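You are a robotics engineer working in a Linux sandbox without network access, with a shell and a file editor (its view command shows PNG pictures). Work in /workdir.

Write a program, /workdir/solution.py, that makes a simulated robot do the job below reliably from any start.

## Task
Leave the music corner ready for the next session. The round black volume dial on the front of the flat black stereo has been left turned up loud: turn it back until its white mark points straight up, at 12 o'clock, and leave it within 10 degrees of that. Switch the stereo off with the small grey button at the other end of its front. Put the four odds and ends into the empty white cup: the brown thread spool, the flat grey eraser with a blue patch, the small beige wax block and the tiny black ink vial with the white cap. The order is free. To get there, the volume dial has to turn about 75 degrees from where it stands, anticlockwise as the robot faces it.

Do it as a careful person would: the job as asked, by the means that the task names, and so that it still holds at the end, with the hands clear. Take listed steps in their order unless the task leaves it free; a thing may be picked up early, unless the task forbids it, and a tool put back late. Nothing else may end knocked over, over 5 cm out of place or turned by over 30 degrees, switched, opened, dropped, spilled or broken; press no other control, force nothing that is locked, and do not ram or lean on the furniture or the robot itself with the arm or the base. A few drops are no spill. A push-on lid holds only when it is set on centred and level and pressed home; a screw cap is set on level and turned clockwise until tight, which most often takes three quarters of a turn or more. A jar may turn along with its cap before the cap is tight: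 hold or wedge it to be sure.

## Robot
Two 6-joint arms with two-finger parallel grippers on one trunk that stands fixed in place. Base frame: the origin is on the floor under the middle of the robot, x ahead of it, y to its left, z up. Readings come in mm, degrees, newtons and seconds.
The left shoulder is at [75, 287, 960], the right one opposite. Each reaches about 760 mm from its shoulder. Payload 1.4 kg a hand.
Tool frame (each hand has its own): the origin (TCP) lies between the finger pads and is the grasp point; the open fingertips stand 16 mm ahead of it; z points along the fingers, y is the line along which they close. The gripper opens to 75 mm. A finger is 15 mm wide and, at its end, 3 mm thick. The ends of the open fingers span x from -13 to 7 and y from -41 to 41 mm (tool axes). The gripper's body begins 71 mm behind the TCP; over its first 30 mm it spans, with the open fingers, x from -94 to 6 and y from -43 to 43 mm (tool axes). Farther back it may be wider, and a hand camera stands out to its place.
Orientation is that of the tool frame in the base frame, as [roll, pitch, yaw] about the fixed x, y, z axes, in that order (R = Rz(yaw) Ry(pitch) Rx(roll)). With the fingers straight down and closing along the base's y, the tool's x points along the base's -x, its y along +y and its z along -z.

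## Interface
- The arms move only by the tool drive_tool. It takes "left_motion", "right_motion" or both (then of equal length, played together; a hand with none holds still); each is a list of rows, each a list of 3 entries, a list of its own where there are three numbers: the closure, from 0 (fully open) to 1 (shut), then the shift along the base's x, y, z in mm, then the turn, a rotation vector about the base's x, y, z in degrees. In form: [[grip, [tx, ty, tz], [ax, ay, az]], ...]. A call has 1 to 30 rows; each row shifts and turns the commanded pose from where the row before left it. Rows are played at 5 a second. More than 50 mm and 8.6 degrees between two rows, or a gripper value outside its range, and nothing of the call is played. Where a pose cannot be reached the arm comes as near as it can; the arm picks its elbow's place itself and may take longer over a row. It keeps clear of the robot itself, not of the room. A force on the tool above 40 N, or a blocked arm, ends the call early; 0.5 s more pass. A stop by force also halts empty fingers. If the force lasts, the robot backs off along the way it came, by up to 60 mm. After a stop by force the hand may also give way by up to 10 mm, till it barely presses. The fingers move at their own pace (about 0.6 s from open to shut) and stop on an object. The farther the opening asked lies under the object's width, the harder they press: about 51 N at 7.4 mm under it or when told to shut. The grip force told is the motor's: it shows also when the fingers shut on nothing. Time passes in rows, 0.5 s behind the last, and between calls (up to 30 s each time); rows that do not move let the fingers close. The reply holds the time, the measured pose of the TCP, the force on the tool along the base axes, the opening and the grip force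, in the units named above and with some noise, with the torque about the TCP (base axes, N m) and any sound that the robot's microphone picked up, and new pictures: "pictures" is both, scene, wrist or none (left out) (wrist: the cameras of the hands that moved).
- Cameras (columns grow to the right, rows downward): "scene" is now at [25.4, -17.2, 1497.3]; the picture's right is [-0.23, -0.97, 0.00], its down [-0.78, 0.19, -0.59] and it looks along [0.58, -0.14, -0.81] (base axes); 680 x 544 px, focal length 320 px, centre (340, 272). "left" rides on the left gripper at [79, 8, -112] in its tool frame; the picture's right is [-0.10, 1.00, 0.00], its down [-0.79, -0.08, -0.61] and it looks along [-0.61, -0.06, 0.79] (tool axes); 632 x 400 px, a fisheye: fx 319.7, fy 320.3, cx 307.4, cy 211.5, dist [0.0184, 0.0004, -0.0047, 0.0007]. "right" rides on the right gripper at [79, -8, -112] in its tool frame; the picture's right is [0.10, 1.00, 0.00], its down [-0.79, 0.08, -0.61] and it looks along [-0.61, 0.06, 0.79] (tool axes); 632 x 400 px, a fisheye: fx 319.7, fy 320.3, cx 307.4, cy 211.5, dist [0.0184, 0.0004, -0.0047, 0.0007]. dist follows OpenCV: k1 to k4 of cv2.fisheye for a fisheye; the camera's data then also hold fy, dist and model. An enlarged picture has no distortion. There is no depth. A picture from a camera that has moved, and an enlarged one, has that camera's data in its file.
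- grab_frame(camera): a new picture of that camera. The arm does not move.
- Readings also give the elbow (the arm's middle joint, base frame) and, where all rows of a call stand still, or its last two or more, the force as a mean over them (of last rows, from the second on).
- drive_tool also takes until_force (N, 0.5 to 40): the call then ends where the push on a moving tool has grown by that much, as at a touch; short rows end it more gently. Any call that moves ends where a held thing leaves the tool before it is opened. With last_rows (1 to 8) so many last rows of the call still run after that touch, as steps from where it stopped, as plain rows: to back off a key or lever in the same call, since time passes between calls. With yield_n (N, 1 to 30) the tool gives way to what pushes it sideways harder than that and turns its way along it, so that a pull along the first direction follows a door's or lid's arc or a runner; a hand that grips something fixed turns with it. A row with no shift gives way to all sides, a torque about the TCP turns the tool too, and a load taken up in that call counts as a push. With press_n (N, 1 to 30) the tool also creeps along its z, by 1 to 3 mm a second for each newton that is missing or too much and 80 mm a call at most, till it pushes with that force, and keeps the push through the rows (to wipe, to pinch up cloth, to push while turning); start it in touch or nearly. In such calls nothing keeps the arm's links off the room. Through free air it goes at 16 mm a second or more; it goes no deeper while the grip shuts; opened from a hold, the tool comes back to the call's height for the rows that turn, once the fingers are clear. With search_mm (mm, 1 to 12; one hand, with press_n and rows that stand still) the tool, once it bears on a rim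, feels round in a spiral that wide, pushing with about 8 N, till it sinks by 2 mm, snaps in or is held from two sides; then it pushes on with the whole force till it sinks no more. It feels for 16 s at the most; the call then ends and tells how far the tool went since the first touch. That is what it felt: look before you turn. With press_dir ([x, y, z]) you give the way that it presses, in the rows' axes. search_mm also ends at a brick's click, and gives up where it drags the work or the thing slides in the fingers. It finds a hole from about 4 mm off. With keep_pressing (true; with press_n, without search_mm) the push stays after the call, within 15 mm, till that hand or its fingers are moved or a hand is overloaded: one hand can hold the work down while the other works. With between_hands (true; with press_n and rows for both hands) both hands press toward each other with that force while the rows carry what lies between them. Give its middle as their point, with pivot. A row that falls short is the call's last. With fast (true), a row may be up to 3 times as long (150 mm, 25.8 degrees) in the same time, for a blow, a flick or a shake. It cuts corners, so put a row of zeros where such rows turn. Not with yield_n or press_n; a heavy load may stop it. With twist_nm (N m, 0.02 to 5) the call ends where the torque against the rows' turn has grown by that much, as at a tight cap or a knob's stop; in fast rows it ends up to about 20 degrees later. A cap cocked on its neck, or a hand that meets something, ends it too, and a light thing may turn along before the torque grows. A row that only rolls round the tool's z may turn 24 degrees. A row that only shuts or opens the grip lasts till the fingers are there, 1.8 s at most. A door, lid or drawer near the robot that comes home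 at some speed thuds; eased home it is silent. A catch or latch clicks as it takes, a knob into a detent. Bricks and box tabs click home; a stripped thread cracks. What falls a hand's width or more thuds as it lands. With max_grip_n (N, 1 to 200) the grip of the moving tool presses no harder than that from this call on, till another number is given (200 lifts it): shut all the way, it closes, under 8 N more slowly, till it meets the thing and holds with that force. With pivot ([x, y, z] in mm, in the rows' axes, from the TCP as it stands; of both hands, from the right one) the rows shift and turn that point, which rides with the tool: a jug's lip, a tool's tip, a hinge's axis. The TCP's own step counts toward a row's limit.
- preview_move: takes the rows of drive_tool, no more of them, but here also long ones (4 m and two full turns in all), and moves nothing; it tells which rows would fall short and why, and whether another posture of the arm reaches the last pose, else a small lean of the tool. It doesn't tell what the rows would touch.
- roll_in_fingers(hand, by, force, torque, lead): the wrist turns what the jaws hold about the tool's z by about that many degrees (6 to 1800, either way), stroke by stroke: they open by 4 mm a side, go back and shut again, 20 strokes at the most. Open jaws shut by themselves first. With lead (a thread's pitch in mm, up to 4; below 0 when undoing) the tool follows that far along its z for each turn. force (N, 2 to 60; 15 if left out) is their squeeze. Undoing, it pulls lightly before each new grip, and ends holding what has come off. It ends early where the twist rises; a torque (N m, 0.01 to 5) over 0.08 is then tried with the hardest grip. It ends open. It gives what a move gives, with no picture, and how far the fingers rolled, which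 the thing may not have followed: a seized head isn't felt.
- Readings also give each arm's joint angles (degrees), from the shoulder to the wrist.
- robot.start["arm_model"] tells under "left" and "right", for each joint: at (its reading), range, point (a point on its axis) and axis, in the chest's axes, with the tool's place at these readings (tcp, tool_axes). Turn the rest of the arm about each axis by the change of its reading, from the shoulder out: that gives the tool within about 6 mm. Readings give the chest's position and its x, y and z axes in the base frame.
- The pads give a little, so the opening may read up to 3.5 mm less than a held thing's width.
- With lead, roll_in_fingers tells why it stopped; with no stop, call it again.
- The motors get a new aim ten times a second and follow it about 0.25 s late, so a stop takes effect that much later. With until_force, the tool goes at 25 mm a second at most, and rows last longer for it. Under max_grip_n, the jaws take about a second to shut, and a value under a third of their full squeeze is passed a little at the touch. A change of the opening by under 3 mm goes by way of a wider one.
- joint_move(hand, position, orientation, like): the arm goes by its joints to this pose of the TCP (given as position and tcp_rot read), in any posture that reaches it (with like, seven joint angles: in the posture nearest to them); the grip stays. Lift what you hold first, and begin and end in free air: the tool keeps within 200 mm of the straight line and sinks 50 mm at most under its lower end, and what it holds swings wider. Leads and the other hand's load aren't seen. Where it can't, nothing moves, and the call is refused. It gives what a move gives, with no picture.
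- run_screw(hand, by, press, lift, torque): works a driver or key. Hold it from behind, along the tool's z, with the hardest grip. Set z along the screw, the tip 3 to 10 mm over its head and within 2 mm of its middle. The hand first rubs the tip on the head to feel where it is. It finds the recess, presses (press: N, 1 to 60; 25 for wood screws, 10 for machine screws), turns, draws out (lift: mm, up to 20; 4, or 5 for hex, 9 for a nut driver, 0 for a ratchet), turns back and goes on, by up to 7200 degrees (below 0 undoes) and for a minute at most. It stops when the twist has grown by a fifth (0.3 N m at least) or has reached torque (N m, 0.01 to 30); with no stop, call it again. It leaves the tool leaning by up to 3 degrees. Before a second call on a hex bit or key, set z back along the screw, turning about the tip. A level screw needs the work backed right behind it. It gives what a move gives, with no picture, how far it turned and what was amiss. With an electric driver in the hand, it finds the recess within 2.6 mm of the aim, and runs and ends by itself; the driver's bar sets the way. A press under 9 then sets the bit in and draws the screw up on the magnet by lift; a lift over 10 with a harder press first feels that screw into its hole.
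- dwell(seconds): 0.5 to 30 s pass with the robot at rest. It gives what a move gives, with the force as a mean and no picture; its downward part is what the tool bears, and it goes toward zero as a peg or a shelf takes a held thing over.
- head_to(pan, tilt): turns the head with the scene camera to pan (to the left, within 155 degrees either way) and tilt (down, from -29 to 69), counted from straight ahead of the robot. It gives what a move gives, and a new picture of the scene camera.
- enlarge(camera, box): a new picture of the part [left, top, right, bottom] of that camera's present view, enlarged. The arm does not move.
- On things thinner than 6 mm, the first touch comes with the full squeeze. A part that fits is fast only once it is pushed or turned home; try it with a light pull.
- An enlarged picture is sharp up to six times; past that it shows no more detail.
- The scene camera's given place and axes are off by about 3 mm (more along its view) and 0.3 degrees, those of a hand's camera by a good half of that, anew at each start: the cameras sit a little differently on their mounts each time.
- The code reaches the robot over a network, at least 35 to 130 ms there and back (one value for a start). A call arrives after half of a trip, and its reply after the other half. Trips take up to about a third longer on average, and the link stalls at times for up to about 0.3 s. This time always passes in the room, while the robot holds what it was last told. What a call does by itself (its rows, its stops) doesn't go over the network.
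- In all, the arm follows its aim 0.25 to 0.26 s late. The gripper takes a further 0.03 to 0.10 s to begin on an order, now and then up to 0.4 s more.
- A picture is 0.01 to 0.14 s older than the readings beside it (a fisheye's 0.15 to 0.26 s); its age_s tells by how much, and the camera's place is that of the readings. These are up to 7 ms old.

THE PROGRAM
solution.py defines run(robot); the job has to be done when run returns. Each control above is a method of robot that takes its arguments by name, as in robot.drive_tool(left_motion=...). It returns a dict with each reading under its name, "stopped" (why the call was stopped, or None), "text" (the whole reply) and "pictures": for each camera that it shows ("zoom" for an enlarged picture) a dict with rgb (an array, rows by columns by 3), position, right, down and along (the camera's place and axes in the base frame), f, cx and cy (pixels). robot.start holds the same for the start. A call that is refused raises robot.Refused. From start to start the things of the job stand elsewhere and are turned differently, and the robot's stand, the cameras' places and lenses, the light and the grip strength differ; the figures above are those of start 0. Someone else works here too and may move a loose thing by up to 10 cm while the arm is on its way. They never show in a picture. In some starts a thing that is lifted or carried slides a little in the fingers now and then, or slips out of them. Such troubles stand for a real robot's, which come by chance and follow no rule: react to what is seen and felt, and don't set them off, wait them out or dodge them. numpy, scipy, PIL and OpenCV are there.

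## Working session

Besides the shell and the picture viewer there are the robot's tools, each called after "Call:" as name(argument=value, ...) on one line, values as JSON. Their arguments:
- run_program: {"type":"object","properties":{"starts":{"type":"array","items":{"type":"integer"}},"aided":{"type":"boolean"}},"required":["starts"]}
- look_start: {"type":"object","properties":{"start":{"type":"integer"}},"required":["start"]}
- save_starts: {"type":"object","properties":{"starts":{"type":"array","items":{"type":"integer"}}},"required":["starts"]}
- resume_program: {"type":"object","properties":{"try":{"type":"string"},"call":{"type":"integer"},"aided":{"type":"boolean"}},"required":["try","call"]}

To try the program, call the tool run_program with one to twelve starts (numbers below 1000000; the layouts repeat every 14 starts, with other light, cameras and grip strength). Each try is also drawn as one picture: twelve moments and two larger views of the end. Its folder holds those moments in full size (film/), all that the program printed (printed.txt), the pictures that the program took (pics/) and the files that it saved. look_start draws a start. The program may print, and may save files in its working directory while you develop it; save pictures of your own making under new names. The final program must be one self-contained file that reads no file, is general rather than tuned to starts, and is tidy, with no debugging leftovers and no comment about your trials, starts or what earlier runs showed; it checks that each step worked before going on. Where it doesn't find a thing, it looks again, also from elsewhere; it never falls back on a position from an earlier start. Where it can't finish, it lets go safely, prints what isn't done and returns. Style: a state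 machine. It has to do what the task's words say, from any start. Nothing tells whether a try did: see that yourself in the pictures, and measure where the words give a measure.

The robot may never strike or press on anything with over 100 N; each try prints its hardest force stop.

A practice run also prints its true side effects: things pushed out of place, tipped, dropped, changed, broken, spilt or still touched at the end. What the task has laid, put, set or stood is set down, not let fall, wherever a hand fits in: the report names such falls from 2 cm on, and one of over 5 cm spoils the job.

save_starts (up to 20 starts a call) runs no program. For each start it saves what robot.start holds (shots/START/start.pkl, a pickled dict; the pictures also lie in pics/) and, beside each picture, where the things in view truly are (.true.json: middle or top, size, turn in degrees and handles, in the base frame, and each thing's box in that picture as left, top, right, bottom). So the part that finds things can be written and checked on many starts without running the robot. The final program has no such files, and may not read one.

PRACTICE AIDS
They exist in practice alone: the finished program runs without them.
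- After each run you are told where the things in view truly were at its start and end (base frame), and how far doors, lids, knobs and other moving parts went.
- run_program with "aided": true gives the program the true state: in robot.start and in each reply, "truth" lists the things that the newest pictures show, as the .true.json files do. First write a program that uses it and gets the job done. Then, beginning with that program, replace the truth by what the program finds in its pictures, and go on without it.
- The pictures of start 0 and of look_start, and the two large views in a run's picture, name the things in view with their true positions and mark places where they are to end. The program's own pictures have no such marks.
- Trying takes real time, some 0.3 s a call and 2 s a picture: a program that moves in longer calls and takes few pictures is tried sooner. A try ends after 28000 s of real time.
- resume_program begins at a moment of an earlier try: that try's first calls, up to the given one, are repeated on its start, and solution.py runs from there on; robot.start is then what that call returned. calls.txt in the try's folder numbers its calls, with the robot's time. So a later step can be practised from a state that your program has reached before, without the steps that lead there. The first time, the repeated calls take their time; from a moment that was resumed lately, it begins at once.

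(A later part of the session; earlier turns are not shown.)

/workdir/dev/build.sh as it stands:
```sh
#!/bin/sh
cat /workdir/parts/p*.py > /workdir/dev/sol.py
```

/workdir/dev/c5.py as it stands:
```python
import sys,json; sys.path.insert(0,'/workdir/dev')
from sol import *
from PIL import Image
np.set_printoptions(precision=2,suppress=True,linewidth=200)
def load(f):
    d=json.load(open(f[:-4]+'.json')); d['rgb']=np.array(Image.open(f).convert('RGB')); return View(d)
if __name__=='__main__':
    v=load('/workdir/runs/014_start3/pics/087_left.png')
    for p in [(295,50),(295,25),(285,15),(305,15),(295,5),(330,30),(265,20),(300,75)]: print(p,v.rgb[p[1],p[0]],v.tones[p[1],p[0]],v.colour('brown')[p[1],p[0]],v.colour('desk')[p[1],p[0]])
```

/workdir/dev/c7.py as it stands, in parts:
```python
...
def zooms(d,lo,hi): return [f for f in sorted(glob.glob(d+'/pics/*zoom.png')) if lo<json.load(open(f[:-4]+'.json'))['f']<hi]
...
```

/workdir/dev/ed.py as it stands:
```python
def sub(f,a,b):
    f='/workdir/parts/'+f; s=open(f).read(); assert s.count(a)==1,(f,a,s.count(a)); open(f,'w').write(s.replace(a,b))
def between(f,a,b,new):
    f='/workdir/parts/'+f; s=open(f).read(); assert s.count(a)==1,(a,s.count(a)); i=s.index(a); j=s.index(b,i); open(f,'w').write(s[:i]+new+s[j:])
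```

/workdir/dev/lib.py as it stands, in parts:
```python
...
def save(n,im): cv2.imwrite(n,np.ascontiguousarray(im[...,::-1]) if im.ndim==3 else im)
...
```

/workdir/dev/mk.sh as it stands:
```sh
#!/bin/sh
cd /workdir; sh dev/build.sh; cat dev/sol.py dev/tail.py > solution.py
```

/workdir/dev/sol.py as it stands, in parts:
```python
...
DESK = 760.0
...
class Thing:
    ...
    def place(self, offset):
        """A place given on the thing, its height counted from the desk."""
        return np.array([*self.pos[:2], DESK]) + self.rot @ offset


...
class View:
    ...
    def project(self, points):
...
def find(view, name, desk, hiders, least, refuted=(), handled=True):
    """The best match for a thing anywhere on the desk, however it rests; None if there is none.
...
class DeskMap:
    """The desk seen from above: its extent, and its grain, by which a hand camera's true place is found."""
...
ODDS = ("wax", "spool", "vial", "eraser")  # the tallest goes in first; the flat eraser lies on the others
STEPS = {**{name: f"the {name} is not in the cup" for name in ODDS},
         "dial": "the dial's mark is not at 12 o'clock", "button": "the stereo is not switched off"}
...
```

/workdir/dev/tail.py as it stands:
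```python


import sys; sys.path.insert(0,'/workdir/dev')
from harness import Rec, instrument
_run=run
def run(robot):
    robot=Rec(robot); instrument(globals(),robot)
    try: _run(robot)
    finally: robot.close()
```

```bash
cd /workdir; for s in 180 182 185; do echo "--- $s"; awk '/== search vial/,/== search eraser/' runs/021_start$s/log.txt | grep "^==\|SURVEY\|TRUTH\|DROPPED\|PLAN\|ADVANCED\|GONE" | grep -v "== search\|== grip\|== withdraw" | sed 's/stereo\[[^]]*\][0-9.]* dial\[[^]]*\][0-9.]*//; s/ dial(T.*//; s/angle [0-9.]*//' | tr -s ' ' | cut -c1-170 | head -24; done
```

```text
--- 180
PLAN vial approach right [ 508.5 -270.7 782.9] [ 4. 28. 0.] gap 15 open 50 
== approach vial call 145
ADVANCED miss [-0.4 1. 0.1] lag [2.4 0.1 6.6] 
== carry vial call 160
DROPPED vial [ 539.9 -206.2 912.2]
PLAN plan_place right [ 564.7 -187. 814.9] [-46. 30. 0.] gap 42 open 28 above 28
SURVEY cup[ 557. -177.]0.86 eraser[ 617. -348.]0.85 ['spool', 'wax']
TRUTH cup(T[ 553 -175 796]) wax(T[ 533 -180 787]) spool(T[ 553 -151 782]) vial(T[ 555 -196 775] t98) eraser(T[ 611 -343 766])
== postpone vial call 197
SURVEY cup[ 558. -177.]0.85 eraser[ 617. -347.]0.86 ['spool', 'wax']
TRUTH cup(T[ 553 -175 796]) wax(T[ 533 -180 787]) spool(T[ 553 -151 782]) vial(T[ 555 -196 775] t98) eraser(T[ 611 -343 766])
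== postpone vial call 421
SURVEY cup[ 558. -213.]0.84 ['button', 'dial', 'eraser', 'spool', 'wax']
TRUTH cup(T[ 553 -211 796]) wax(T[ 531 -223 787]) spool(T[ 540 -190 782]) vial(T[ 558 -231 775] t97) eraser(T[ 560 -204 776] t132)
== postpone vial call 445
SURVEY cup[ 558. -213.]0.84 ['button', 'dial', 'eraser', 'spool', 'wax']
TRUTH cup(T[ 553 -211 796]) wax(T[ 531 -223 787]) spool(T[ 540 -190 782]) vial(T[ 558 -231 775] t97) eraser(T[ 560 -204 776] t132)
== postpone vial call 469
SURVEY cup[ 558. -213.]0.84 ['button', 'dial', 'eraser', 'spool', 'wax']
TRUTH cup(T[ 553 -211 796]) wax(T[ 531 -223 787]) spool(T[ 540 -190 782]) vial(T[ 558 -231 775] t97) eraser(T[ 560 -204 776] t132)
== finish vial call 473
--- 182
PLAN vial approach right [ 506.7 -271.4 782.5] [22. 32. 0.] gap 15 open 50 
== approach vial call 143
ADVANCED miss [ 0.8 0.1 -0.3] lag [2.9 0.8 6.2] 
== carry vial call 158
DROPPED vial [ 538.4 -219.9 910.7]
PLAN plan_place right [ 565.7 -206.7 813.5] [-36. 34. 0.] gap 38 open 28 above 29
SURVEY cup[ 556. -200.]0.76 eraser[ 674. -189.]0.89 ['spool', 'wax']
TRUTH cup(T[ 554 -199 796]) wax(T[ 551 -204 775] t90) spool(T[ 557 -175 782] t180) vial(T[ 540 -221 802] t18) eraser(T[ 671 -189 766])
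== postpone vial call 195
SURVEY cup[ 556. -200.]0.76 eraser[ 674. -189.]0.88 ['spool', 'wax']
TRUTH cup(T[ 554 -199 796]) wax(T[ 551 -204 775] t90) spool(T[ 557 -175 782] t180) vial(T[ 540 -221 802] t18) eraser(T[ 671 -189 766])
== postpone vial call 511
SURVEY cup[ 537. -212.]0.81 ['button', 'dial', 'eraser', 'spool', 'wax']
TRUTH cup(T[ 535 -211 796]) wax(T[ 532 -212 775] t90) spool(T[ 538 -187 782] t180) vial(T[ 522 -232 801] t22) eraser(T[ 543 -222 793] t33)
== postpone vial call 535
SURVEY cup[ 537. -211.]0.81 ['button', 'dial', 'eraser', 'spool', 'wax']
TRUTH cup(T[ 535 -211 796]) wax(T[ 532 -212 775] t90) spool(T[ 538 -187 782] t180) vial(T[ 522 -232 801] t22) eraser(T[ 543 -222 793] t33)
== postpone vial call 559
SURVEY cup[ 537. -212.]0.81 ['button', 'dial', 'eraser', 'spool', 'wax']
TRUTH cup(T[ 535 -211 796]) wax(T[ 532 -212 775] t90) spool(T[ 538 -187 782] t180) vial(T[ 522 -232 801] t22) eraser(T[ 543 -222 793] t33)
== finish vial call 563
--- 185
PLAN vial approach right [ 547.1 -235.4 782.9] [ 8. 28. 0.] gap 39 open 50 
== approach vial call 121
ADVANCED miss [ 0.3 -0.3 0.1] lag [2.9 1.1 6.4] 
== carry vial call 136
DROPPED vial [ 541.4 -134. 907.7]
PLAN plan_place right [551.6 -40. 808.9] [-19. 34. 0.] gap 33 open 29 above 24
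SURVEY cup[542. -35.]0.86 vial[ 547. -132.]0.81 eraser[ 676. -169.]0.71 ['spool', 'wax']
TRUTH cup(T[535 -35 796]) wax(T[519 -43 787]) spool(T[547 -24 782]) vial(T[ 539 -131 777]) eraser(T[ 667 -166 766])
PLAN vial approach right [ 543. -135.2 782.5] [37. 32. 0.] gap 15 open 50 
== approach vial call 153
ADVANCED miss [-0.3 0.1 -0.8] lag [ 3.3 -0.5 6.4] 
== carry vial call 168
PLAN plan_place right [551.5 -41.7 807.3] [-31. 38. 0.] gap 28 open 28 above 24
== release vial call 175
ADVANCED miss [9.4 0.8 8. ] lag [13.2 3.3 24.4] vial[559. -46. 815.] t9 [796.0, 833.0] cup[538. -33. 796.] t0 [760.0, 832.0] 
SURVEY cup[547. -35.]0.85 eraser[ 676. -169.]0.71 ['spool', 'vial', 'wax']
TRUTH cup(T[539 -35 796]) wax(T[523 -42 787]) spool(T[549 -19 782]) vial(T[561 -44 781]) eraser(T[ 667 -166 766])
```

```bash
cd /workdir/dev; python3 - <<'E'
from ed import *
sub('p6_job.py','f"the {name} is not in the cup"','f"the {name} is not known to be in the cup"')
E
sh build.sh; cd ..; cp dev/sol.py solution.py; python3 - <<'E'
import ast,re,collections
src=open('/workdir/solution.py').read(); t=ast.parse(src)
words=collections.Counter(re.findall(r'[A-Za-z_]\w*',src))
names=set()
for n in ast.walk(t):
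    if isinstance(n,(ast.FunctionDef,ast.ClassDef)): names.add(n.name)
    if isinstance(n,ast.Name) and isinstance(n.ctx,ast.Store): names.add(n.id)
    if isinstance(n,ast.Attribute) and isinstance(n.ctx,ast.Store): names.add(n.attr)
    if isinstance(n,ast.alias): names.add(n.asname or n.name)
print('once only:',[n for n in names if words[n]<2])
for f in ast.walk(t):
    if isinstance(f,ast.FunctionDef):
        st={n.id for n in ast.walk(f) if isinstance(n,ast.Name) and isinstance(n.ctx,ast.Store)}|{a.arg for a in f.args.args}
        ld={n.id for n in ast.walk(f) if isinstance(n,ast.Name) and isinstance(n.ctx,ast.Load)}
        u=st-ld-{'_','self'}
        if u: print(f.name,u)
print([i for i,l in enumerate(src.split('\n'),1) if len(l)>120], len(src.split('\n')))
print(re.findall(r'.*(?:open\(|truth|import |print\().*',src))
E
```

```text
once only: ['run']
[] 1337
['import itertools', 'from collections import Counter, defaultdict', 'from dataclasses import dataclass', 'from functools import partial', 'import cv2', 'import numpy as np', 'from scipy.spatial.transform import Rotation', '            print("The cup could not be put back.")', '        print("Not done: " + "; ".join(left) + "." if left else "The music corner is ready.")', '            print("Refused:", refusal)']
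```

Call:
run_program(starts=[210,211,212,213,214,215,216,217,218,219,222,223])

```text
start 210: the program ran to its end; ended at 602 s after 414 calls; force stops 0; side effects: none; picture: runs/022_start210/film.png
truly, at the start (base frame, mm): thread spool middle [566.0, -28.0, 778.0], turned -45.0 degrees; mixing cup middle [556.0, -196.0, 796.0], turned -57.0 degrees; eraser middle [671.0, -189.0, 766.0], turned 1.0 degrees; wax block middle [491.0, -116.0, 783.0], turned -34.0 degrees; ink vial middle [509.0, -268.0, 777.0], turned -45.0 degrees; volume dial middle [706.0, -153.0, 786.0], turned to 75.0 degrees (shut -120.0, open 120.0); stereo power button middle [714.0, 192.0, 786.0], slid to -0.0 (shut 0.0, open 4.0); craft foam sheet middle [389.0, -304.0, 761.0]; vial cap middle [509.0, -269.0, 793.0], turned -45.0 degrees; craft foam sheet middle [269.0, -424.0, 761.0]; blank pulpboard coaster middle [485.0, -456.0, 761.0], turned -40.0 degrees; ink pad middle [403.0, -530.0, 767.0], turned -45.0 degrees
truly, at the end (base frame, mm): thread spool middle [583.0, -192.0, 782.0], turned -29.0 degrees; mixing cup middle [565.0, -207.0, 796.0], turned -55.0 degrees; eraser middle [571.0, -209.0, 813.0], turned -77.0 degrees; wax block middle [548.0, -209.0, 787.0], turned 1.0 degrees; ink vial middle [574.0, -220.0, 781.0], turned -107.0 degrees; volume dial middle [706.0, -153.0, 786.0], turned to 1.4 degrees (shut -120.0, open 120.0); stereo power button middle [714.0, 192.0, 786.0], slid to -0.0 (shut 0.0, open 4.0); craft foam sheet middle [269.0, -424.0, 761.0]; craft foam sheet middle [389.0, -304.0, 761.0]; ink pad middle [403.0, -530.0, 767.0], turned -45.0 degrees; rubber stamp middle [354.0, -587.0, 799.0], turned -35.0 degrees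; blank pulpboard coaster middle [485.0, -456.0, 761.0], turned -40.0 degrees; baren middle [39.0, -562.0, 790.0], turned -45.0 degrees; paper sheet middle [232.0, -695.0, 760.0]; paint bottle middle [570.0, -628.0, 1091.0], turned -26.0 degrees; paint bottle middle [622.0, -585.0, 945.0], turned -17.0 degrees
truly, parts that move: volume dial turns from -120 (shut) to 120 (open) degrees: 75 at the start, 1.4 to 75 on the way, 1.4 at the end; stereo power button slides from 0 (shut) to 4 (open) mm: -0 at the start, -0 to 4 on the way, -0 at the end; left hutch drawer slides from 0 (shut) to 130 (open) mm: 0 at the start, 0 to 0 on the way, 0 at the end
The music corner is ready.

start 211: the program ran to its end; ended at 375 s after 270 calls; force stops 0; side effects: none; picture: runs/022_start211/film.png
truly, at the start (base frame, mm): thread spool middle [530.0, 7.0, 778.0], turned -45.0 degrees; mixing cup middle [419.0, -93.0, 796.0], turned -135.0 degrees; eraser middle [640.0, -203.0, 766.0], turned 166.0 degrees; wax block middle [445.0, 4.0, 783.0], turned -66.0 degrees; ink vial middle [474.0, -233.0, 777.0], turned -45.0 degrees; volume dial middle [670.0, -118.0, 786.0], turned to 75.0 degrees (shut -120.0, open 120.0); stereo power button middle [679.0, 227.0, 786.0], slid to -0.0 (shut 0.0, open 4.0); craft foam sheet middle [354.0, -269.0, 761.0]; vial cap middle [474.0, -233.0, 793.0], turned -45.0 degrees; craft foam sheet middle [233.0, -389.0, 761.0]; blank pulpboard coaster middle [449.0, -421.0, 761.0], turned -40.0 degrees; ink pad middle [368.0, -495.0, 767.0], turned -45.0 degrees; rubber stamp middle [318.0, -551.0, 799.0], turned -35.0 degrees
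truly, at the end (base frame, mm): thread spool middle [431.0, -79.0, 782.0], turned 5.0 degrees; mixing cup middle [424.0, -95.0, 796.0], turned -137.0 degrees; eraser middle [434.0, -89.0, 812.0], turned 120.0 degrees; wax block middle [412.0, -105.0, 787.0], turned -146.0 degrees; ink vial middle [440.0, -103.0, 781.0], turned -75.0 degrees; volume dial middle [670.0, -118.0, 786.0], turned to 1.9 degrees (shut -120.0, open 120.0); stereo power button middle [679.0, 227.0, 786.0], slid to -0.0 (shut 0.0, open 4.0); craft foam sheet middle [233.0, -389.0, 761.0]; craft foam sheet middle [354.0, -269.0, 761.0]; ink pad middle [368.0, -495.0, 767.0], turned -45.0 degrees; rubber stamp middle [318.0, -551.0, 799.0], turned -35.0 degrees; blank pulpboard coaster middle [449.0, -421.0, 761.0], turned -40.0 degrees; vial cap middle [440.0, -103.0, 797.0], turned -75.0 degrees; baren middle [4.0, -527.0, 790.0], turned -45.0 degrees; paper sheet middle [196.0, -660.0, 760.0]; paint bottle middle [535.0, -592.0, 1091.0], turned -26.0 degrees
truly, parts that move: volume dial turns from -120 (shut) to 120 (open) degrees: 75 at the start, 1.9 to 75 on the way, 1.9 at the end; stereo power button slides from 0 (shut) to 4 (open) mm: -0 at the start, -0 to 2.3 on the way, -0 at the end; left hutch drawer slides from 0 (shut) to 130 (open) mm: 0 at the start, 0 to 0 on the way, 0 at the end
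The music corner is ready.

start 212: the program ran to its end; ended at 304 s after 222 calls; force stops 0; side effects: none; picture: runs/022_start212/film.png
truly, at the start (base frame, mm): thread spool middle [530.0, 7.0, 778.0], turned -45.0 degrees; mixing cup middle [501.0, -82.0, 796.0], turned 143.0 degrees; eraser middle [614.0, -235.0, 766.0], turned 127.0 degrees; wax block middle [397.0, -95.0, 783.0], turned 15.0 degrees; ink vial middle [474.0, -233.0, 777.0], turned -45.0 degrees; volume dial middle [670.0, -118.0, 786.0], turned to 75.0 degrees (shut -120.0, open 120.0); stereo power button middle [679.0, 227.0, 786.0], slid to -0.0 (shut 0.0, open 4.0); craft foam sheet middle [354.0, -269.0, 761.0]; vial cap middle [474.0, -233.0, 793.0], turned -45.0 degrees; craft foam sheet middle [233.0, -389.0, 761.0]; blank pulpboard coaster middle [449.0, -421.0, 761.0], turned -40.0 degrees; ink pad middle [368.0, -495.0, 767.0], turned -45.0 degrees
truly, at the end (base frame, mm): thread spool middle [507.0, -68.0, 782.0], turned -15.0 degrees; mixing cup middle [502.0, -80.0, 796.0], turned 146.0 degrees; eraser middle [509.0, -79.0, 812.0], turned 116.0 degrees; wax block middle [484.0, -89.0, 787.0], turned 29.0 degrees; ink vial middle [522.0, -92.0, 781.0], turned -89.0 degrees; volume dial middle [670.0, -118.0, 786.0], turned to 0.3 degrees (shut -120.0, open 120.0); stereo power button middle [679.0, 227.0, 786.0], slid to -0.0 (shut 0.0, open 4.0); craft foam sheet middle [233.0, -389.0, 761.0]; craft foam sheet middle [354.0, -269.0, 761.0]; ink pad middle [368.0, -495.0, 767.0], turned -45.0 degrees; rubber stamp middle [318.0, -551.0, 799.0], turned -35.0 degrees; blank pulpboard coaster middle [449.0, -421.0, 761.0], turned -40.0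 degrees; baren middle [4.0, -527.0, 790.0], turned -45.0 degrees; paper sheet middle [196.0, -660.0, 760.0]; paint bottle middle [535.0, -592.0, 1091.0], turned -26.0 degrees; paint bottle middle [587.0, -550.0, 945.0], turned -17.0 degrees
truly, parts that move: volume dial turns from -120 (shut) to 120 (open) degrees: 75 at the start, 0.3 to 75 on the way, 0.3 at the end; stereo power button slides from 0 (shut) to 4 (open) mm: -0 at the start, -0 to 2.1 on the way, -0 at the end; left hutch drawer slides from 0 (shut) to 130 (open) mm: 0 at the start, 0 to 0 on the way, 0 at the end
The music corner is ready.

start 213: the program ran to its end; ended at 426 s after 286 calls; force stops 0; side effects: none; picture: runs/022_start213/film.png
truly, at the start (base frame, mm): thread spool middle [601.0, 7.0, 778.0], turned -45.0 degrees; mixing cup middle [535.0, -34.0, 796.0], turned -41.0 degrees; eraser middle [667.0, -166.0, 766.0], turned -54.0 degrees; wax block middle [521.0, -129.0, 783.0], turned -41.0 degrees; ink vial middle [545.0, -233.0, 777.0], turned -45.0 degrees; volume dial middle [741.0, -118.0, 786.0], turned to 75.0 degrees (shut -120.0, open 120.0); craft foam sheet middle [424.0, -269.0, 761.0]; craft foam sheet middle [304.0, -389.0, 761.0]; vial cap middle [545.0, -233.0, 793.0], turned -45.0 degrees; blank pulpboard coaster middle [520.0, -421.0, 761.0], turned -40.0 degrees; ink pad middle [439.0, -495.0, 767.0], turned -45.0 degrees
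truly, at the end (base frame, mm): thread spool middle [527.0, -71.0, 782.0], turned -54.0 degrees; mixing cup middle [526.0, -67.0, 796.0], turned -37.0 degrees; eraser middle [536.0, -47.0, 775.0], turned -53.0 degrees; wax block middle [503.0, -78.0, 787.0], turned -65.0 degrees; ink vial middle [548.0, -81.0, 781.0], turned -36.0 degrees; volume dial middle [741.0, -118.0, 786.0], turned to -0.0 degrees (shut -120.0, open 120.0); stereo power button middle [750.0, 227.0, 786.0], slid to -0.0 (shut 0.0, open 4.0); craft foam sheet middle [304.0, -389.0, 761.0]; craft foam sheet middle [424.0, -269.0, 761.0]; rubber stamp middle [389.0, -551.0, 799.0], turned -35.0 degrees; baren middle [74.0, -527.0, 790.0], turned -45.0 degrees; ink pad middle [439.0, -495.0, 767.0], turned -45.0 degrees; blank pulpboard coaster middle [520.0, -421.0, 761.0], turned -40.0 degrees; paper sheet middle [267.0, -660.0, 760.0]; vial cap middle [548.0, -81.0, 797.0], turned -36.0 degrees
truly, parts that move: volume dial turns from -120 (shut) to 120 (open) degrees: 75 at the start, -0 to 75 on the way, -0 at the end; stereo power button slides from 0 (shut) to 4 (open) mm: -0 at the start, -0 to 1.6 on the way, -0 at the end; left hutch drawer slides from 0 (shut) to 130 (open) mm: 0 at the start, 0 to 0 on the way, 0 at the end
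The music corner is ready.

start 214: the program ran to its end; ended at 375 s after 273 calls; force stops 0; side effects: none; picture: runs/022_start214/film.png
truly, at the start (base frame, mm): thread spool middle [530.0, 7.0, 778.0], turned -45.0 degrees; mixing cup middle [532.0, -134.0, 796.0], turned -44.0 degrees; eraser middle [605.0, -192.0, 766.0], turned -127.0 degrees; wax block middle [424.0, -76.0, 783.0], turned -87.0 degrees; ink vial middle [474.0, -233.0, 777.0], turned -45.0 degrees; volume dial middle [670.0, -118.0, 786.0], turned to 75.0 degrees (shut -120.0, open 120.0); craft foam sheet middle [354.0, -269.0, 761.0]; vial cap middle [474.0, -233.0, 793.0], turned -45.0 degrees; craft foam sheet middle [233.0, -389.0, 761.0]; blank pulpboard coaster middle [449.0, -421.0, 761.0], turned -40.0 degrees; ink pad middle [368.0, -495.0, 767.0], turned -45.0 degrees
truly, at the end (base frame, mm): thread spool middle [538.0, -155.0, 782.0], turned -15.0 degrees; mixing cup middle [532.0, -174.0, 796.0], turned -41.0 degrees; eraser middle [541.0, -169.0, 807.0], turned -10.0 degrees; wax block middle [513.0, -186.0, 787.0], turned -69.0 degrees; ink vial middle [556.0, -184.0, 781.0], turned -92.0 degrees; volume dial middle [670.0, -118.0, 786.0], turned to 1.5 degrees (shut -120.0, open 120.0); stereo power button middle [679.0, 227.0, 786.0], slid to -0.0 (shut 0.0, open 4.0); craft foam sheet middle [233.0, -389.0, 761.0]; craft foam sheet middle [354.0, -269.0, 761.0]; ink pad middle [368.0, -495.0, 767.0], turned -45.0 degrees; rubber stamp middle [318.0, -551.0, 799.0], turned -35.0 degrees; blank pulpboard coaster middle [449.0, -421.0, 761.0], turned -40.0 degrees; baren middle [4.0, -527.0, 790.0], turned -45.0 degrees; paper sheet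 middle [196.0, -660.0, 760.0]; paint bottle middle [587.0, -550.0, 945.0], turned -17.0 degrees; paint bottle middle [535.0, -592.0, 1091.0], turned -26.0 degrees
truly, parts that move: volume dial turns from -120 (shut) to 120 (open) degrees: 75 at the start, 1.5 to 75 on the way, 1.5 at the end; stereo power button slides from 0 (shut) to 4 (open) mm: -0 at the start, -0 to 2.7 on the way, -0 at the end; left hutch drawer slides from 0 (shut) to 130 (open) mm: 0 at the start, 0 to 0 on the way, 0 at the end
The music corner is ready.

start 215: the program ran to its end; ended at 369 s after 268 calls; force stops 0; side effects: none; picture: runs/022_start215/film.png
truly, at the start (base frame, mm): thread spool middle [566.0, -28.0, 778.0], turned -45.0 degrees; mixing cup middle [511.0, -85.0, 796.0], turned -118.0 degrees; eraser middle [603.0, -232.0, 766.0], turned 12.0 degrees; wax block middle [450.0, -148.0, 783.0], turned -35.0 degrees; ink vial middle [509.0, -268.0, 777.0], turned -45.0 degrees; volume dial middle [706.0, -153.0, 786.0], turned to 75.0 degrees (shut -120.0, open 120.0); stereo power button middle [714.0, 192.0, 786.0], slid to -0.0 (shut 0.0, open 4.0); craft foam sheet middle [389.0, -304.0, 761.0]; vial cap middle [509.0, -269.0, 793.0], turned -45.0 degrees; craft foam sheet middle [269.0, -424.0, 761.0]; blank pulpboard coaster middle [485.0, -456.0, 761.0], turned -40.0 degrees
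truly, at the end (base frame, mm): thread spool middle [523.0, -73.0, 782.0], turned -33.0 degrees; mixing cup middle [511.0, -87.0, 796.0], turned -119.0 degrees; eraser middle [521.0, -89.0, 812.0], turned 3.0 degrees; wax block middle [498.0, -97.0, 787.0], turned -66.0 degrees; ink vial middle [525.0, -101.0, 781.0], turned -82.0 degrees; volume dial middle [706.0, -153.0, 786.0], turned to 0.7 degrees (shut -120.0, open 120.0); stereo power button middle [714.0, 192.0, 786.0], slid to -0.0 (shut 0.0, open 4.0); craft foam sheet middle [269.0, -424.0, 761.0]; craft foam sheet middle [389.0, -304.0, 761.0]; ink pad middle [403.0, -530.0, 767.0], turned -45.0 degrees; rubber stamp middle [354.0, -587.0, 799.0], turned -35.0 degrees; blank pulpboard coaster middle [485.0, -456.0, 761.0], turned -40.0 degrees; baren middle [39.0, -562.0, 790.0], turned -45.0 degrees; paper sheet middle [232.0, -695.0, 760.0]; vial cap middle [525.0, -101.0, 798.0], turned -82.0 degrees; paint bottle middle [570.0, -628.0, 1091.0], turned -26.0 degrees
truly, parts that move: volume dial turns from -120 (shut) to 120 (open) degrees: 75 at the start, 0.7 to 75.5 on the way, 0.7 at the end; stereo power button slides from 0 (shut) to 4 (open) mm: -0 at the start, -0 to 3.7 on the way, -0 at the end; left hutch drawer slides from 0 (shut) to 130 (open) mm: 0 at the start, 0 to 0 on the way, 0 at the end
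The music corner is ready.

start 216: the program ran to its end; ended at 394 s after 271 calls; force stops 0; side effects: none; picture: runs/022_start216/film.png
truly, at the start (base frame, mm): thread spool middle [601.0, 7.0, 778.0], turned -45.0 degrees; mixing cup middle [557.0, -63.0, 796.0], turned -148.0 degrees; eraser middle [587.0, -280.0, 766.0], turned 162.0 degrees; wax block middle [508.0, -168.0, 783.0], turned 86.0 degrees; ink vial middle [545.0, -233.0, 777.0], turned -45.0 degrees; volume dial middle [741.0, -118.0, 786.0], turned to 75.0 degrees (shut -120.0, open 120.0); craft foam sheet middle [424.0, -269.0, 761.0]; vial cap middle [545.0, -233.0, 793.0], turned -45.0 degrees; craft foam sheet middle [304.0, -389.0, 761.0]; blank pulpboard coaster middle [520.0, -421.0, 761.0], turned -40.0 degrees; ink pad middle [439.0, -495.0, 767.0], turned -45.0 degrees
truly, at the end (base frame, mm): thread spool middle [548.0, -84.0, 777.0], turned 23.0 degrees; mixing cup middle [550.0, -82.0, 796.0], turned -149.0 degrees; eraser middle [557.0, -81.0, 794.0], turned 173.0 degrees; wax block middle [528.0, -94.0, 787.0], turned 117.0 degrees; ink vial middle [569.0, -67.0, 775.0], turned 44.0 degrees; volume dial middle [741.0, -118.0, 786.0], turned to 0.6 degrees (shut -120.0, open 120.0); stereo power button middle [750.0, 227.0, 786.0], slid to -0.0 (shut 0.0, open 4.0); craft foam sheet middle [304.0, -389.0, 761.0]; craft foam sheet middle [424.0, -269.0, 761.0]; rubber stamp middle [389.0, -551.0, 799.0], turned -35.0 degrees; baren middle [74.0, -527.0, 790.0], turned -45.0 degrees; ink pad middle [439.0, -495.0, 767.0], turned -45.0 degrees; blank pulpboard coaster middle [520.0, -421.0, 761.0], turned -40.0 degrees; paper sheet middle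 [267.0, -660.0, 760.0]
truly, parts that move: volume dial turns from -120 (shut) to 120 (open) degrees: 75 at the start, -8.7 to 75.4 on the way, 0.6 at the end; stereo power button slides from 0 (shut) to 4 (open) mm: -0 at the start, -0 to 3.5 on the way, -0 at the end; left hutch drawer slides from 0 (shut) to 130 (open) mm: 0 at the start, 0 to 0 on the way, 0 at the end
The music corner is ready.

start 217: the program ran to its end; ended at 382 s after 270 calls; force stops 0; side effects: none; picture: runs/022_start217/film.png
truly, at the start (base frame, mm): thread spool middle [566.0, -28.0, 778.0], turned -45.0 degrees; mixing cup middle [549.0, -139.0, 796.0], turned -84.0 degrees; eraser middle [712.0, -249.0, 766.0], turned 20.0 degrees; wax block middle [488.0, -213.0, 783.0], turned 76.0 degrees; ink vial middle [509.0, -268.0, 777.0], turned -45.0 degrees; volume dial middle [706.0, -153.0, 786.0], turned to 75.0 degrees (shut -120.0, open 120.0); craft foam sheet middle [389.0, -304.0, 761.0]; vial cap middle [509.0, -269.0, 793.0], turned -45.0 degrees; craft foam sheet middle [269.0, -424.0, 761.0]; blank pulpboard coaster middle [485.0, -456.0, 761.0], turned -40.0 degrees
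truly, at the end (base frame, mm): thread spool middle [555.0, -116.0, 782.0], turned 16.0 degrees; mixing cup middle [552.0, -126.0, 796.0], turned -80.0 degrees; eraser middle [558.0, -127.0, 807.0], turned -1.0 degrees; wax block middle [530.0, -135.0, 787.0], turned 125.0 degrees; ink vial middle [568.0, -141.0, 781.0], turned -86.0 degrees; volume dial middle [706.0, -153.0, 786.0], turned to 1.8 degrees (shut -120.0, open 120.0); stereo power button middle [714.0, 192.0, 786.0], slid to -0.0 (shut 0.0, open 4.0); craft foam sheet middle [269.0, -424.0, 761.0]; craft foam sheet middle [389.0, -304.0, 761.0]; ink pad middle [403.0, -530.0, 767.0], turned -45.0 degrees; rubber stamp middle [354.0, -587.0, 799.0], turned -35.0 degrees; blank pulpboard coaster middle [485.0, -456.0, 761.0], turned -40.0 degrees; baren middle [39.0, -562.0, 790.0], turned -45.0 degrees; paper sheet middle [232.0, -695.0, 760.0]; paint bottle middle [570.0, -628.0, 1091.0], turned -26.0 degrees; paint bottle middle [622.0, -585.0, 945.0], turned -17.0 degrees
truly, parts that move: volume dial turns from -120 (shut) to 120 (open) degrees: 75 at the start, 1.8 to 75.2 on the way, 1.8 at the end; stereo power button slides from 0 (shut) to 4 (open) mm: -0 at the start, -0 to 3 on the way, -0 at the end; left hutch drawer slides from 0 (shut) to 130 (open) mm: 0 at the start, 0 to 0 on the way, 0 at the end
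The music corner is ready.

start 218: the program ran to its end; ended at 358 s after 251 calls; force stops 0; side effects: none; picture: runs/022_start218/film.png
truly, at the start (base frame, mm): thread spool middle [566.0, 43.0, 778.0], turned -45.0 degrees; mixing cup middle [580.0, -72.0, 796.0], turned -110.0 degrees; eraser middle [714.0, -174.0, 766.0], turned 0.0 degrees; wax block middle [461.0, -157.0, 783.0], turned -49.0 degrees; ink vial middle [509.0, -198.0, 777.0], turned -45.0 degrees; volume dial middle [705.0, -82.0, 786.0], turned to 75.0 degrees (shut -120.0, open 120.0); craft foam sheet middle [389.0, -233.0, 761.0]; vial cap middle [509.0, -198.0, 793.0], turned -45.0 degrees; craft foam sheet middle [269.0, -353.0, 761.0]; blank pulpboard coaster middle [485.0, -385.0, 761.0], turned -40.0 degrees
truly, at the end (base frame, mm): thread spool middle [585.0, -49.0, 782.0], turned 5.0 degrees; mixing cup middle [588.0, -61.0, 796.0], turned -105.0 degrees; eraser middle [595.0, -60.0, 809.0], turned -16.0 degrees; wax block middle [567.0, -69.0, 787.0], turned -56.0 degrees; ink vial middle [608.0, -68.0, 782.0], turned -62.0 degrees; volume dial middle [705.0, -82.0, 786.0], turned to -0.8 degrees (shut -120.0, open 120.0); stereo power button middle [714.0, 263.0, 786.0], slid to -0.0 (shut 0.0, open 4.0); craft foam sheet middle [269.0, -353.0, 761.0]; rubber stamp middle [354.0, -516.0, 799.0], turned -35.0 degrees; craft foam sheet middle [389.0, -233.0, 761.0]; ink pad middle [403.0, -459.0, 767.0], turned -45.0 degrees; baren middle [39.0, -491.0, 790.0], turned -45.0 degrees; blank pulpboard coaster middle [485.0, -385.0, 761.0], turned -40.0 degrees; paper sheet middle [231.0, -624.0, 760.0]; paint bottle middle [570.0, -557.0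, 1091.0], turned -26.0 degrees; bottle cap middle [622.0, -514.0, 1019.0], turned -17.0 degrees
truly, parts that move: volume dial turns from -120 (shut) to 120 (open) degrees: 75 at the start, -0.8 to 75.1 on the way, -0.8 at the end; stereo power button slides from 0 (shut) to 4 (open) mm: -0 at the start, -0 to 2.5 on the way, -0 at the end; left hutch drawer slides from 0 (shut) to 130 (open) mm: 0 at the start, 0 to 0 on the way, 0 at the end
The music corner is ready.

start 219: the program ran to its end; ended at 380 s after 287 calls; force stops 0; side effects: none; picture: runs/022_start219/film.png
truly, at the start (base frame, mm): thread spool middle [530.0, 7.0, 778.0], turned -45.0 degrees; mixing cup middle [525.0, -148.0, 796.0], turned 144.0 degrees; eraser middle [634.0, -306.0, 766.0], turned -160.0 degrees; wax block middle [441.0, -61.0, 783.0], turned 14.0 degrees; ink vial middle [474.0, -233.0, 777.0], turned -45.0 degrees; volume dial middle [670.0, -118.0, 786.0], turned to 75.0 degrees (shut -120.0, open 120.0); stereo power button middle [679.0, 227.0, 786.0], slid to -0.0 (shut 0.0, open 4.0); craft foam sheet middle [354.0, -269.0, 761.0]; vial cap middle [474.0, -233.0, 793.0], turned -45.0 degrees; craft foam sheet middle [233.0, -389.0, 761.0]; blank pulpboard coaster middle [449.0, -421.0, 761.0], turned -40.0 degrees; ink pad middle [368.0, -495.0, 767.0], turned -45.0 degrees; rubber stamp middle [318.0, -552.0, 799.0], turned -35.0 degrees; bottle cap middle [587.0, -550.0, 1019.0], turned -17.0 degrees; paint bottle middle [535.0, -593.0, 1091.0], turned -26.0 degrees; paint bottle middle [587.0, -550.0, 945.0], turned -17.0 degrees
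truly, at the end (base frame, mm): thread spool middle [522.0, -151.0, 782.0], turned 0.0 degrees; mixing cup middle [522.0, -175.0, 796.0], turned 147.0 degrees; eraser middle [530.0, -174.0, 807.0], turned -134.0 degrees; wax block middle [500.0, -182.0, 787.0], turned 17.0 degrees; ink vial middle [537.0, -188.0, 781.0], turned -91.0 degrees; volume dial middle [670.0, -118.0, 786.0], turned to 1.3 degrees (shut -120.0, open 120.0); stereo power button middle [679.0, 227.0, 786.0], slid to -0.0 (shut 0.0, open 4.0); craft foam sheet middle [233.0, -389.0, 761.0]; craft foam sheet middle [354.0, -269.0, 761.0]; ink pad middle [368.0, -495.0, 767.0], turned -45.0 degrees; rubber stamp middle [318.0, -552.0, 799.0], turned -35.0 degrees; blank pulpboard coaster middle [449.0, -421.0, 761.0], turned -40.0 degrees; baren middle [4.0, -527.0, 790.0], turned -45.0 degrees; vial cap middle [537.0, -188.0, 797.0], turned -91.0 degrees; paper sheet middle [196.0, -660.0, 760.0]; paint bottle middle [535.0, -593.0, 1091.0], turned -26.0 degrees
truly, parts that move: volume dial turns from -120 (shut) to 120 (open) degrees: 75 at the start, 1.3 to 76.2 on the way, 1.3 at the end; stereo power button slides from 0 (shut) to 4 (open) mm: -0 at the start, -0 to 3.5 on the way, -0 at the end; left hutch drawer slides from 0 (shut) to 130 (open) mm: 0 at the start, 0 to 0 on the way, 0 at the end
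The music corner is ready.

start 222: the program ran to its end; ended at 408 s after 309 calls; force stops 0; side effects: none; picture: runs/022_start222/film.png
truly, at the start (base frame, mm): thread spool middle [566.0, -28.0, 778.0], turned -45.0 degrees; mixing cup middle [555.0, -172.0, 796.0], turned 2.0 degrees; eraser middle [611.0, -343.0, 766.0], turned 38.0 degrees; wax block middle [467.0, -78.0, 783.0], turned 69.0 degrees; ink vial middle [509.0, -268.0, 777.0], turned -45.0 degrees; volume dial middle [706.0, -153.0, 786.0], turned to 75.0 degrees (shut -120.0, open 120.0); stereo power button middle [714.0, 192.0, 786.0], slid to -0.0 (shut 0.0, open 4.0); craft foam sheet middle [389.0, -304.0, 761.0]; vial cap middle [509.0, -269.0, 793.0], turned -45.0 degrees; craft foam sheet middle [269.0, -424.0, 761.0]; blank pulpboard coaster middle [485.0, -456.0, 761.0], turned -40.0 degrees; ink pad middle [403.0, -530.0, 767.0], turned -45.0 degrees; rubber stamp middle [354.0, -587.0, 799.0], turned -35.0 degrees
truly, at the end (base frame, mm): thread spool middle [558.0, -195.0, 782.0], turned -11.0 degrees; mixing cup middle [554.0, -207.0, 796.0], turned 7.0 degrees; eraser middle [560.0, -205.0, 812.0], turned 113.0 degrees; wax block middle [530.0, -205.0, 787.0], turned 3.0 degrees; ink vial middle [570.0, -216.0, 781.0], turned -90.0 degrees; volume dial middle [706.0, -153.0, 786.0], turned to 0.7 degrees (shut -120.0, open 120.0); stereo power button middle [714.0, 192.0, 786.0], slid to -0.0 (shut 0.0, open 4.0); craft foam sheet middle [269.0, -424.0, 761.0]; craft foam sheet middle [389.0, -304.0, 761.0]; ink pad middle [403.0, -530.0, 767.0], turned -45.0 degrees; rubber stamp middle [354.0, -587.0, 799.0], turned -35.0 degrees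; blank pulpboard coaster middle [485.0, -456.0, 761.0], turned -40.0 degrees; baren middle [39.0, -562.0, 790.0], turned -45.0 degrees; paper sheet middle [232.0, -695.0, 760.0]
truly, parts that move: volume dial turns from -120 (shut) to 120 (open) degrees: 75 at the start, 0.7 to 75.2 on the way, 0.7 at the end; stereo power button slides from 0 (shut) to 4 (open) mm: -0 at the start, -0 to 2.9 on the way, -0 at the end; left hutch drawer slides from 0 (shut) to 130 (open) mm: 0 at the start, 0 to 0 on the way, 0 at the end
The music corner is ready.

start 223: the program ran to its end; ended at 387 s after 271 calls; force stops 0; side effects: none; picture: runs/022_start223/film.png
truly, at the start (base frame, mm): thread spool middle [530.0, 7.0, 778.0], turned -45.0 degrees; mixing cup middle [513.0, -146.0, 796.0], turned -177.0 degrees; eraser middle [555.0, -248.0, 766.0], turned 102.0 degrees; wax block middle [408.0, -110.0, 783.0], turned 165.0 degrees; ink vial middle [474.0, -233.0, 777.0], turned -45.0 degrees; volume dial middle [670.0, -118.0, 786.0], turned to 75.0 degrees (shut -120.0, open 120.0); stereo power button middle [679.0, 227.0, 786.0], slid to -0.0 (shut 0.0, open 4.0); craft foam sheet middle [354.0, -269.0, 761.0]; vial cap middle [474.0, -233.0, 793.0], turned -45.0 degrees; craft foam sheet middle [233.0, -389.0, 761.0]; blank pulpboard coaster middle [449.0, -421.0, 761.0], turned -40.0 degrees; ink pad middle [368.0, -495.0, 767.0], turned -45.0 degrees; rubber stamp middle [318.0, -552.0, 799.0], turned -35.0 degrees; bottle cap middle [587.0, -550.0, 1019.0], turned -17.0 degrees; paint bottle middle [587.0, -550.0, 945.0], turned -17.0 degrees; paint bottle middle [535.0, -593.0, 1091.0], turned -26.0 degrees
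truly, at the end (base frame, mm): thread spool middle [506.0, -148.0, 782.0], turned -23.0 degrees; mixing cup middle [512.0, -172.0, 796.0], turned -173.0 degrees; eraser middle [521.0, -166.0, 784.0], turned 138.0 degrees; wax block middle [489.0, -182.0, 787.0], turned -155.0 degrees; ink vial middle [520.0, -184.0, 775.0], turned -122.0 degrees; volume dial middle [670.0, -118.0, 786.0], turned to 2.1 degrees (shut -120.0, open 120.0); stereo power button middle [679.0, 227.0, 786.0], slid to -0.0 (shut 0.0, open 4.0); craft foam sheet middle [233.0, -389.0, 761.0]; craft foam sheet middle [354.0, -269.0, 761.0]; ink pad middle [368.0, -495.0, 767.0], turned -45.0 degrees; rubber stamp middle [318.0, -552.0, 799.0], turned -35.0 degrees; blank pulpboard coaster middle [449.0, -421.0, 761.0], turned -40.0 degrees; baren middle [4.0, -527.0, 790.0], turned -45.0 degrees; paper sheet middle [196.0, -660.0, 760.0]; vial cap middle [535.0, -192.0, 773.0], turned -122.0 degrees; paint bottle middle [535.0, -593.0, 1091.0], turned -26.0 degrees
truly, parts that move: volume dial turns from -120 (shut) to 120 (open) degrees: 75 at the start, 2.1 to 75 on the way, 2.1 at the end; stereo power button slides from 0 (shut) to 4 (open) mm: -0 at the start, -0 to 4 on the way, -0 at the end; left hutch drawer slides from 0 (shut) to 130 (open) mm: 0 at the start, 0 to 0 on the way, 0 at the end
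The music corner is ready.
```

```bash
cd /workdir/dev; cat > c24.py <<'E'
from c7 import *
import sys
ims=[]
for d in sorted(glob.glob(sys.argv[1])):
    v=load(zooms(d,600,800)[-1]); st=find(v,'stereo',DeskMap(v),[],0.4); c=v.project(st.place((-60,-30,0)))
    im=cv2.getRectSubPix((255*(v.rgb/255)**0.8).astype(np.uint8),(400,260),(float(c[0]),float(c[1]))); cv2.putText(im,d[-3:],(4,16),0,0.6,(255,255,0),2); ims.append(im)
while len(ims)%4: ims.append(ims[0]*0)
Image.fromarray(np.vstack([np.hstack(ims[i:i+4]) for i in range(0,len(ims),4)])).save('o.png')
E
python3 c24.py '/workdir/runs/022*'; head -c 900 ../runs/022_start210/calls.txt; echo; for d in ../runs/022*; do echo $d heads $(grep -c head_to $d/calls.txt) $(grep -ci "stopped\|left the tool" $d/calls.txt); done
```

```text
1 2.0 s drive_tool
2 3.7 s drive_tool
3 4.9 s head_to
4 5.1 s enlarge
5 5.7 s enlarge
6 5.9 s enlarge
7 9.4 s drive_tool
8 12.6 s drive_tool
9 13.8 s dwell
10 13.9 s grab_frame
11 16.4 s drive_tool
12 17.4 s drive_tool
13 18.6 s dwell
14 18.7 s grab_frame
15 21.2 s drive_tool
16 22.3 s drive_tool
17 23.4 s drive_tool
18 24.2 s drive_tool
19 26.6 s drive_tool
20 29.5 s drive_tool
21 32.0 s drive_tool
22 33.2 s dwell
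23 33.3 s grab_frame
24 35.7 s drive_tool
25 36.6 s drive_tool
26 37.7 s dwell
27 37.8 s grab_frame
28 40.2 s drive_tool
29 41.1 s drive_tool
30 41.9 s drive_tool
31 42.7 s drive_tool
32 43.6 s drive_tool
33 44.5 s drive_tool
34 45.3 s drive_tool
35 46.1 s drive_tool
36 47.0 s drive_tool
37 47.8 s drive_tool
38 49.5 s drive_tool
39 51.5 s drive_tool
40 54.4 s drive_tool
41 55.5 s head_to
42 55.7 s enlarge
43 56.2 s enlarge
44 56.4 s enlarge
45 59.5 s drive_tool
46 63.9 s drive
../runs/022_start210 heads 15 0
../runs/022_start211 heads 8 0
../runs/022_start212 heads 7 0
../runs/022_start213 heads 10 0
../runs/022_start214 heads 9 0
../runs/022_start215 heads 9 0
../runs/022_start216 heads 9 0
../runs/022_start217 heads 9 0
../runs/022_start218 heads 8 0
../runs/022_start219 heads 10 0
../runs/022_start222 heads 11 0
../runs/022_start223 heads 9 0
```

View /workdir/dev/o.png

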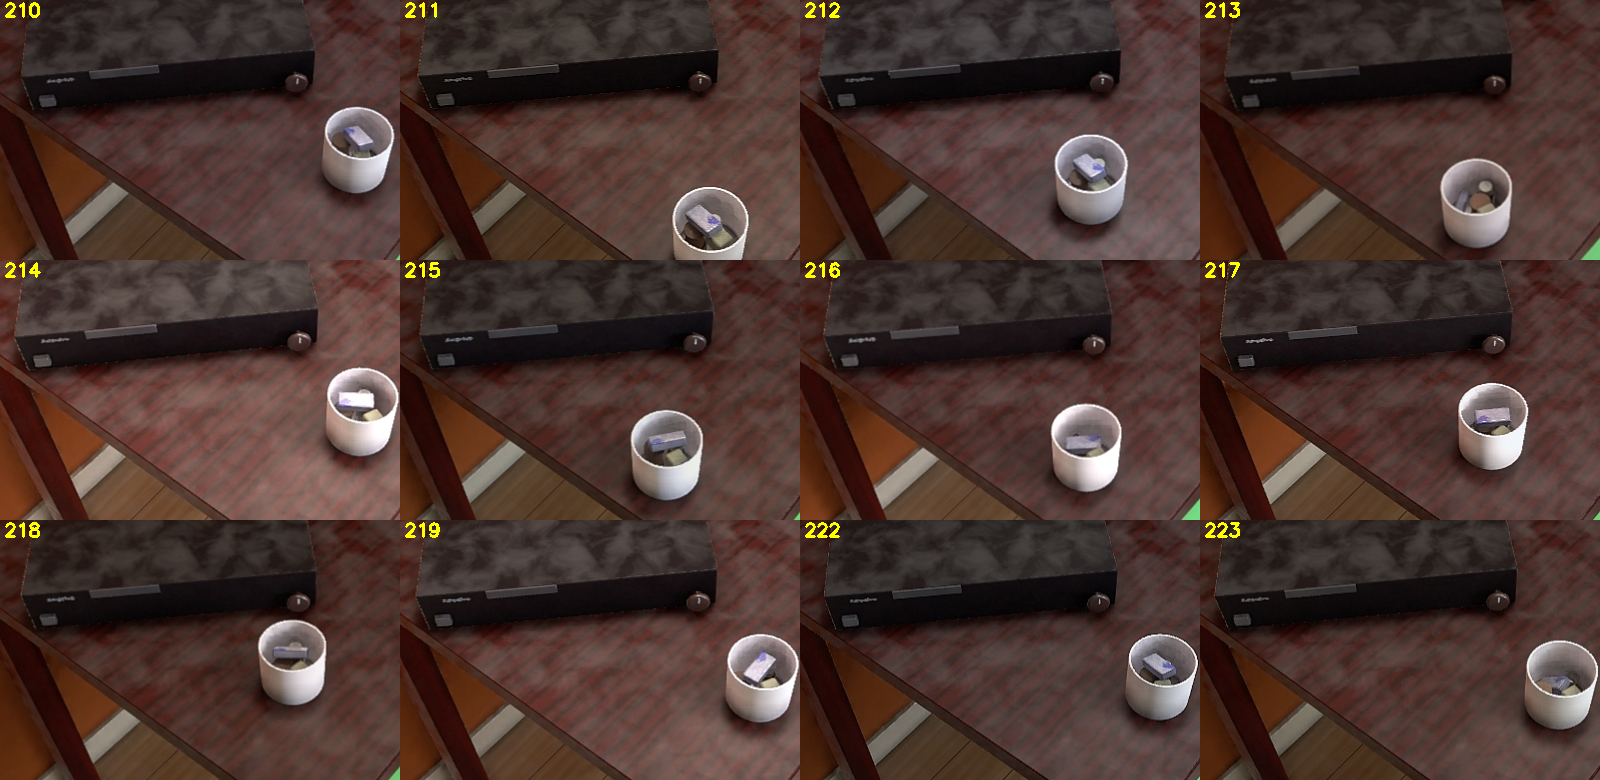

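```bash
cd /workdir/dev; cat > c25.py <<'E'
from c7 import *
import sys,os
d=sys.argv[1]; ims=[]
for f in zooms(d,600,800):
    v=load(f); c=v.project((590,-170,DESK+20))
    im=cv2.getRectSubPix((255*(v.rgb/255)**0.8).astype(np.uint8),(300,240),(float(c[0]),float(c[1]))); cv2.putText(im,os.path.basename(f)[:3],(4,16),0,0.6,(255,255,0),2); ims.append(im)
while len(ims)%5: ims.append(ims[0]*0)
Image.fromarray(np.vstack([np.hstack(ims[i:i+5]) for i in range(0,len(ims),5)])).save('o.png')
E
python3 c25.py ../runs/022_start210
```

```text
(no output)
```

View /workdir/dev/o.png

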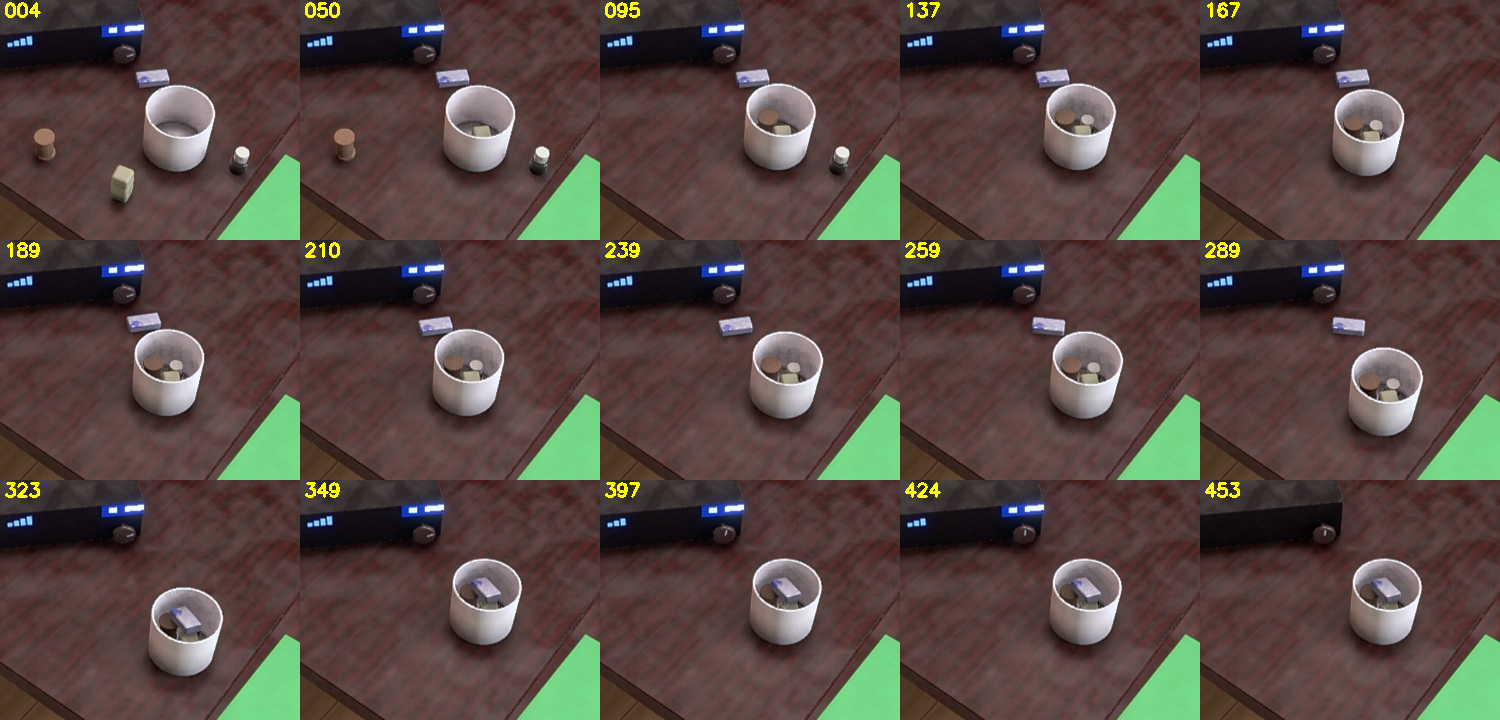

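```bash
cd /workdir; cp solution.py dev/final_v1.py; sh dev/mk.sh; grep head_to runs/022_start210/calls.txt | tr '\n' ';'
```

```text
3 4.9 s head_to;41 55.5 s head_to;78 107.8 s head_to;114 159.2 s head_to;141 193.2 s head_to;161 225.5 s head_to;180 257.0 s head_to;207 294.7 s head_to;226 327.3 s head_to;254 370.9 s head_to;286 421.0 s head_to;311 460.0 s head_to;357 525.5 s head_to;383 563.1 s head_to;411 600.5 s head_to;
```

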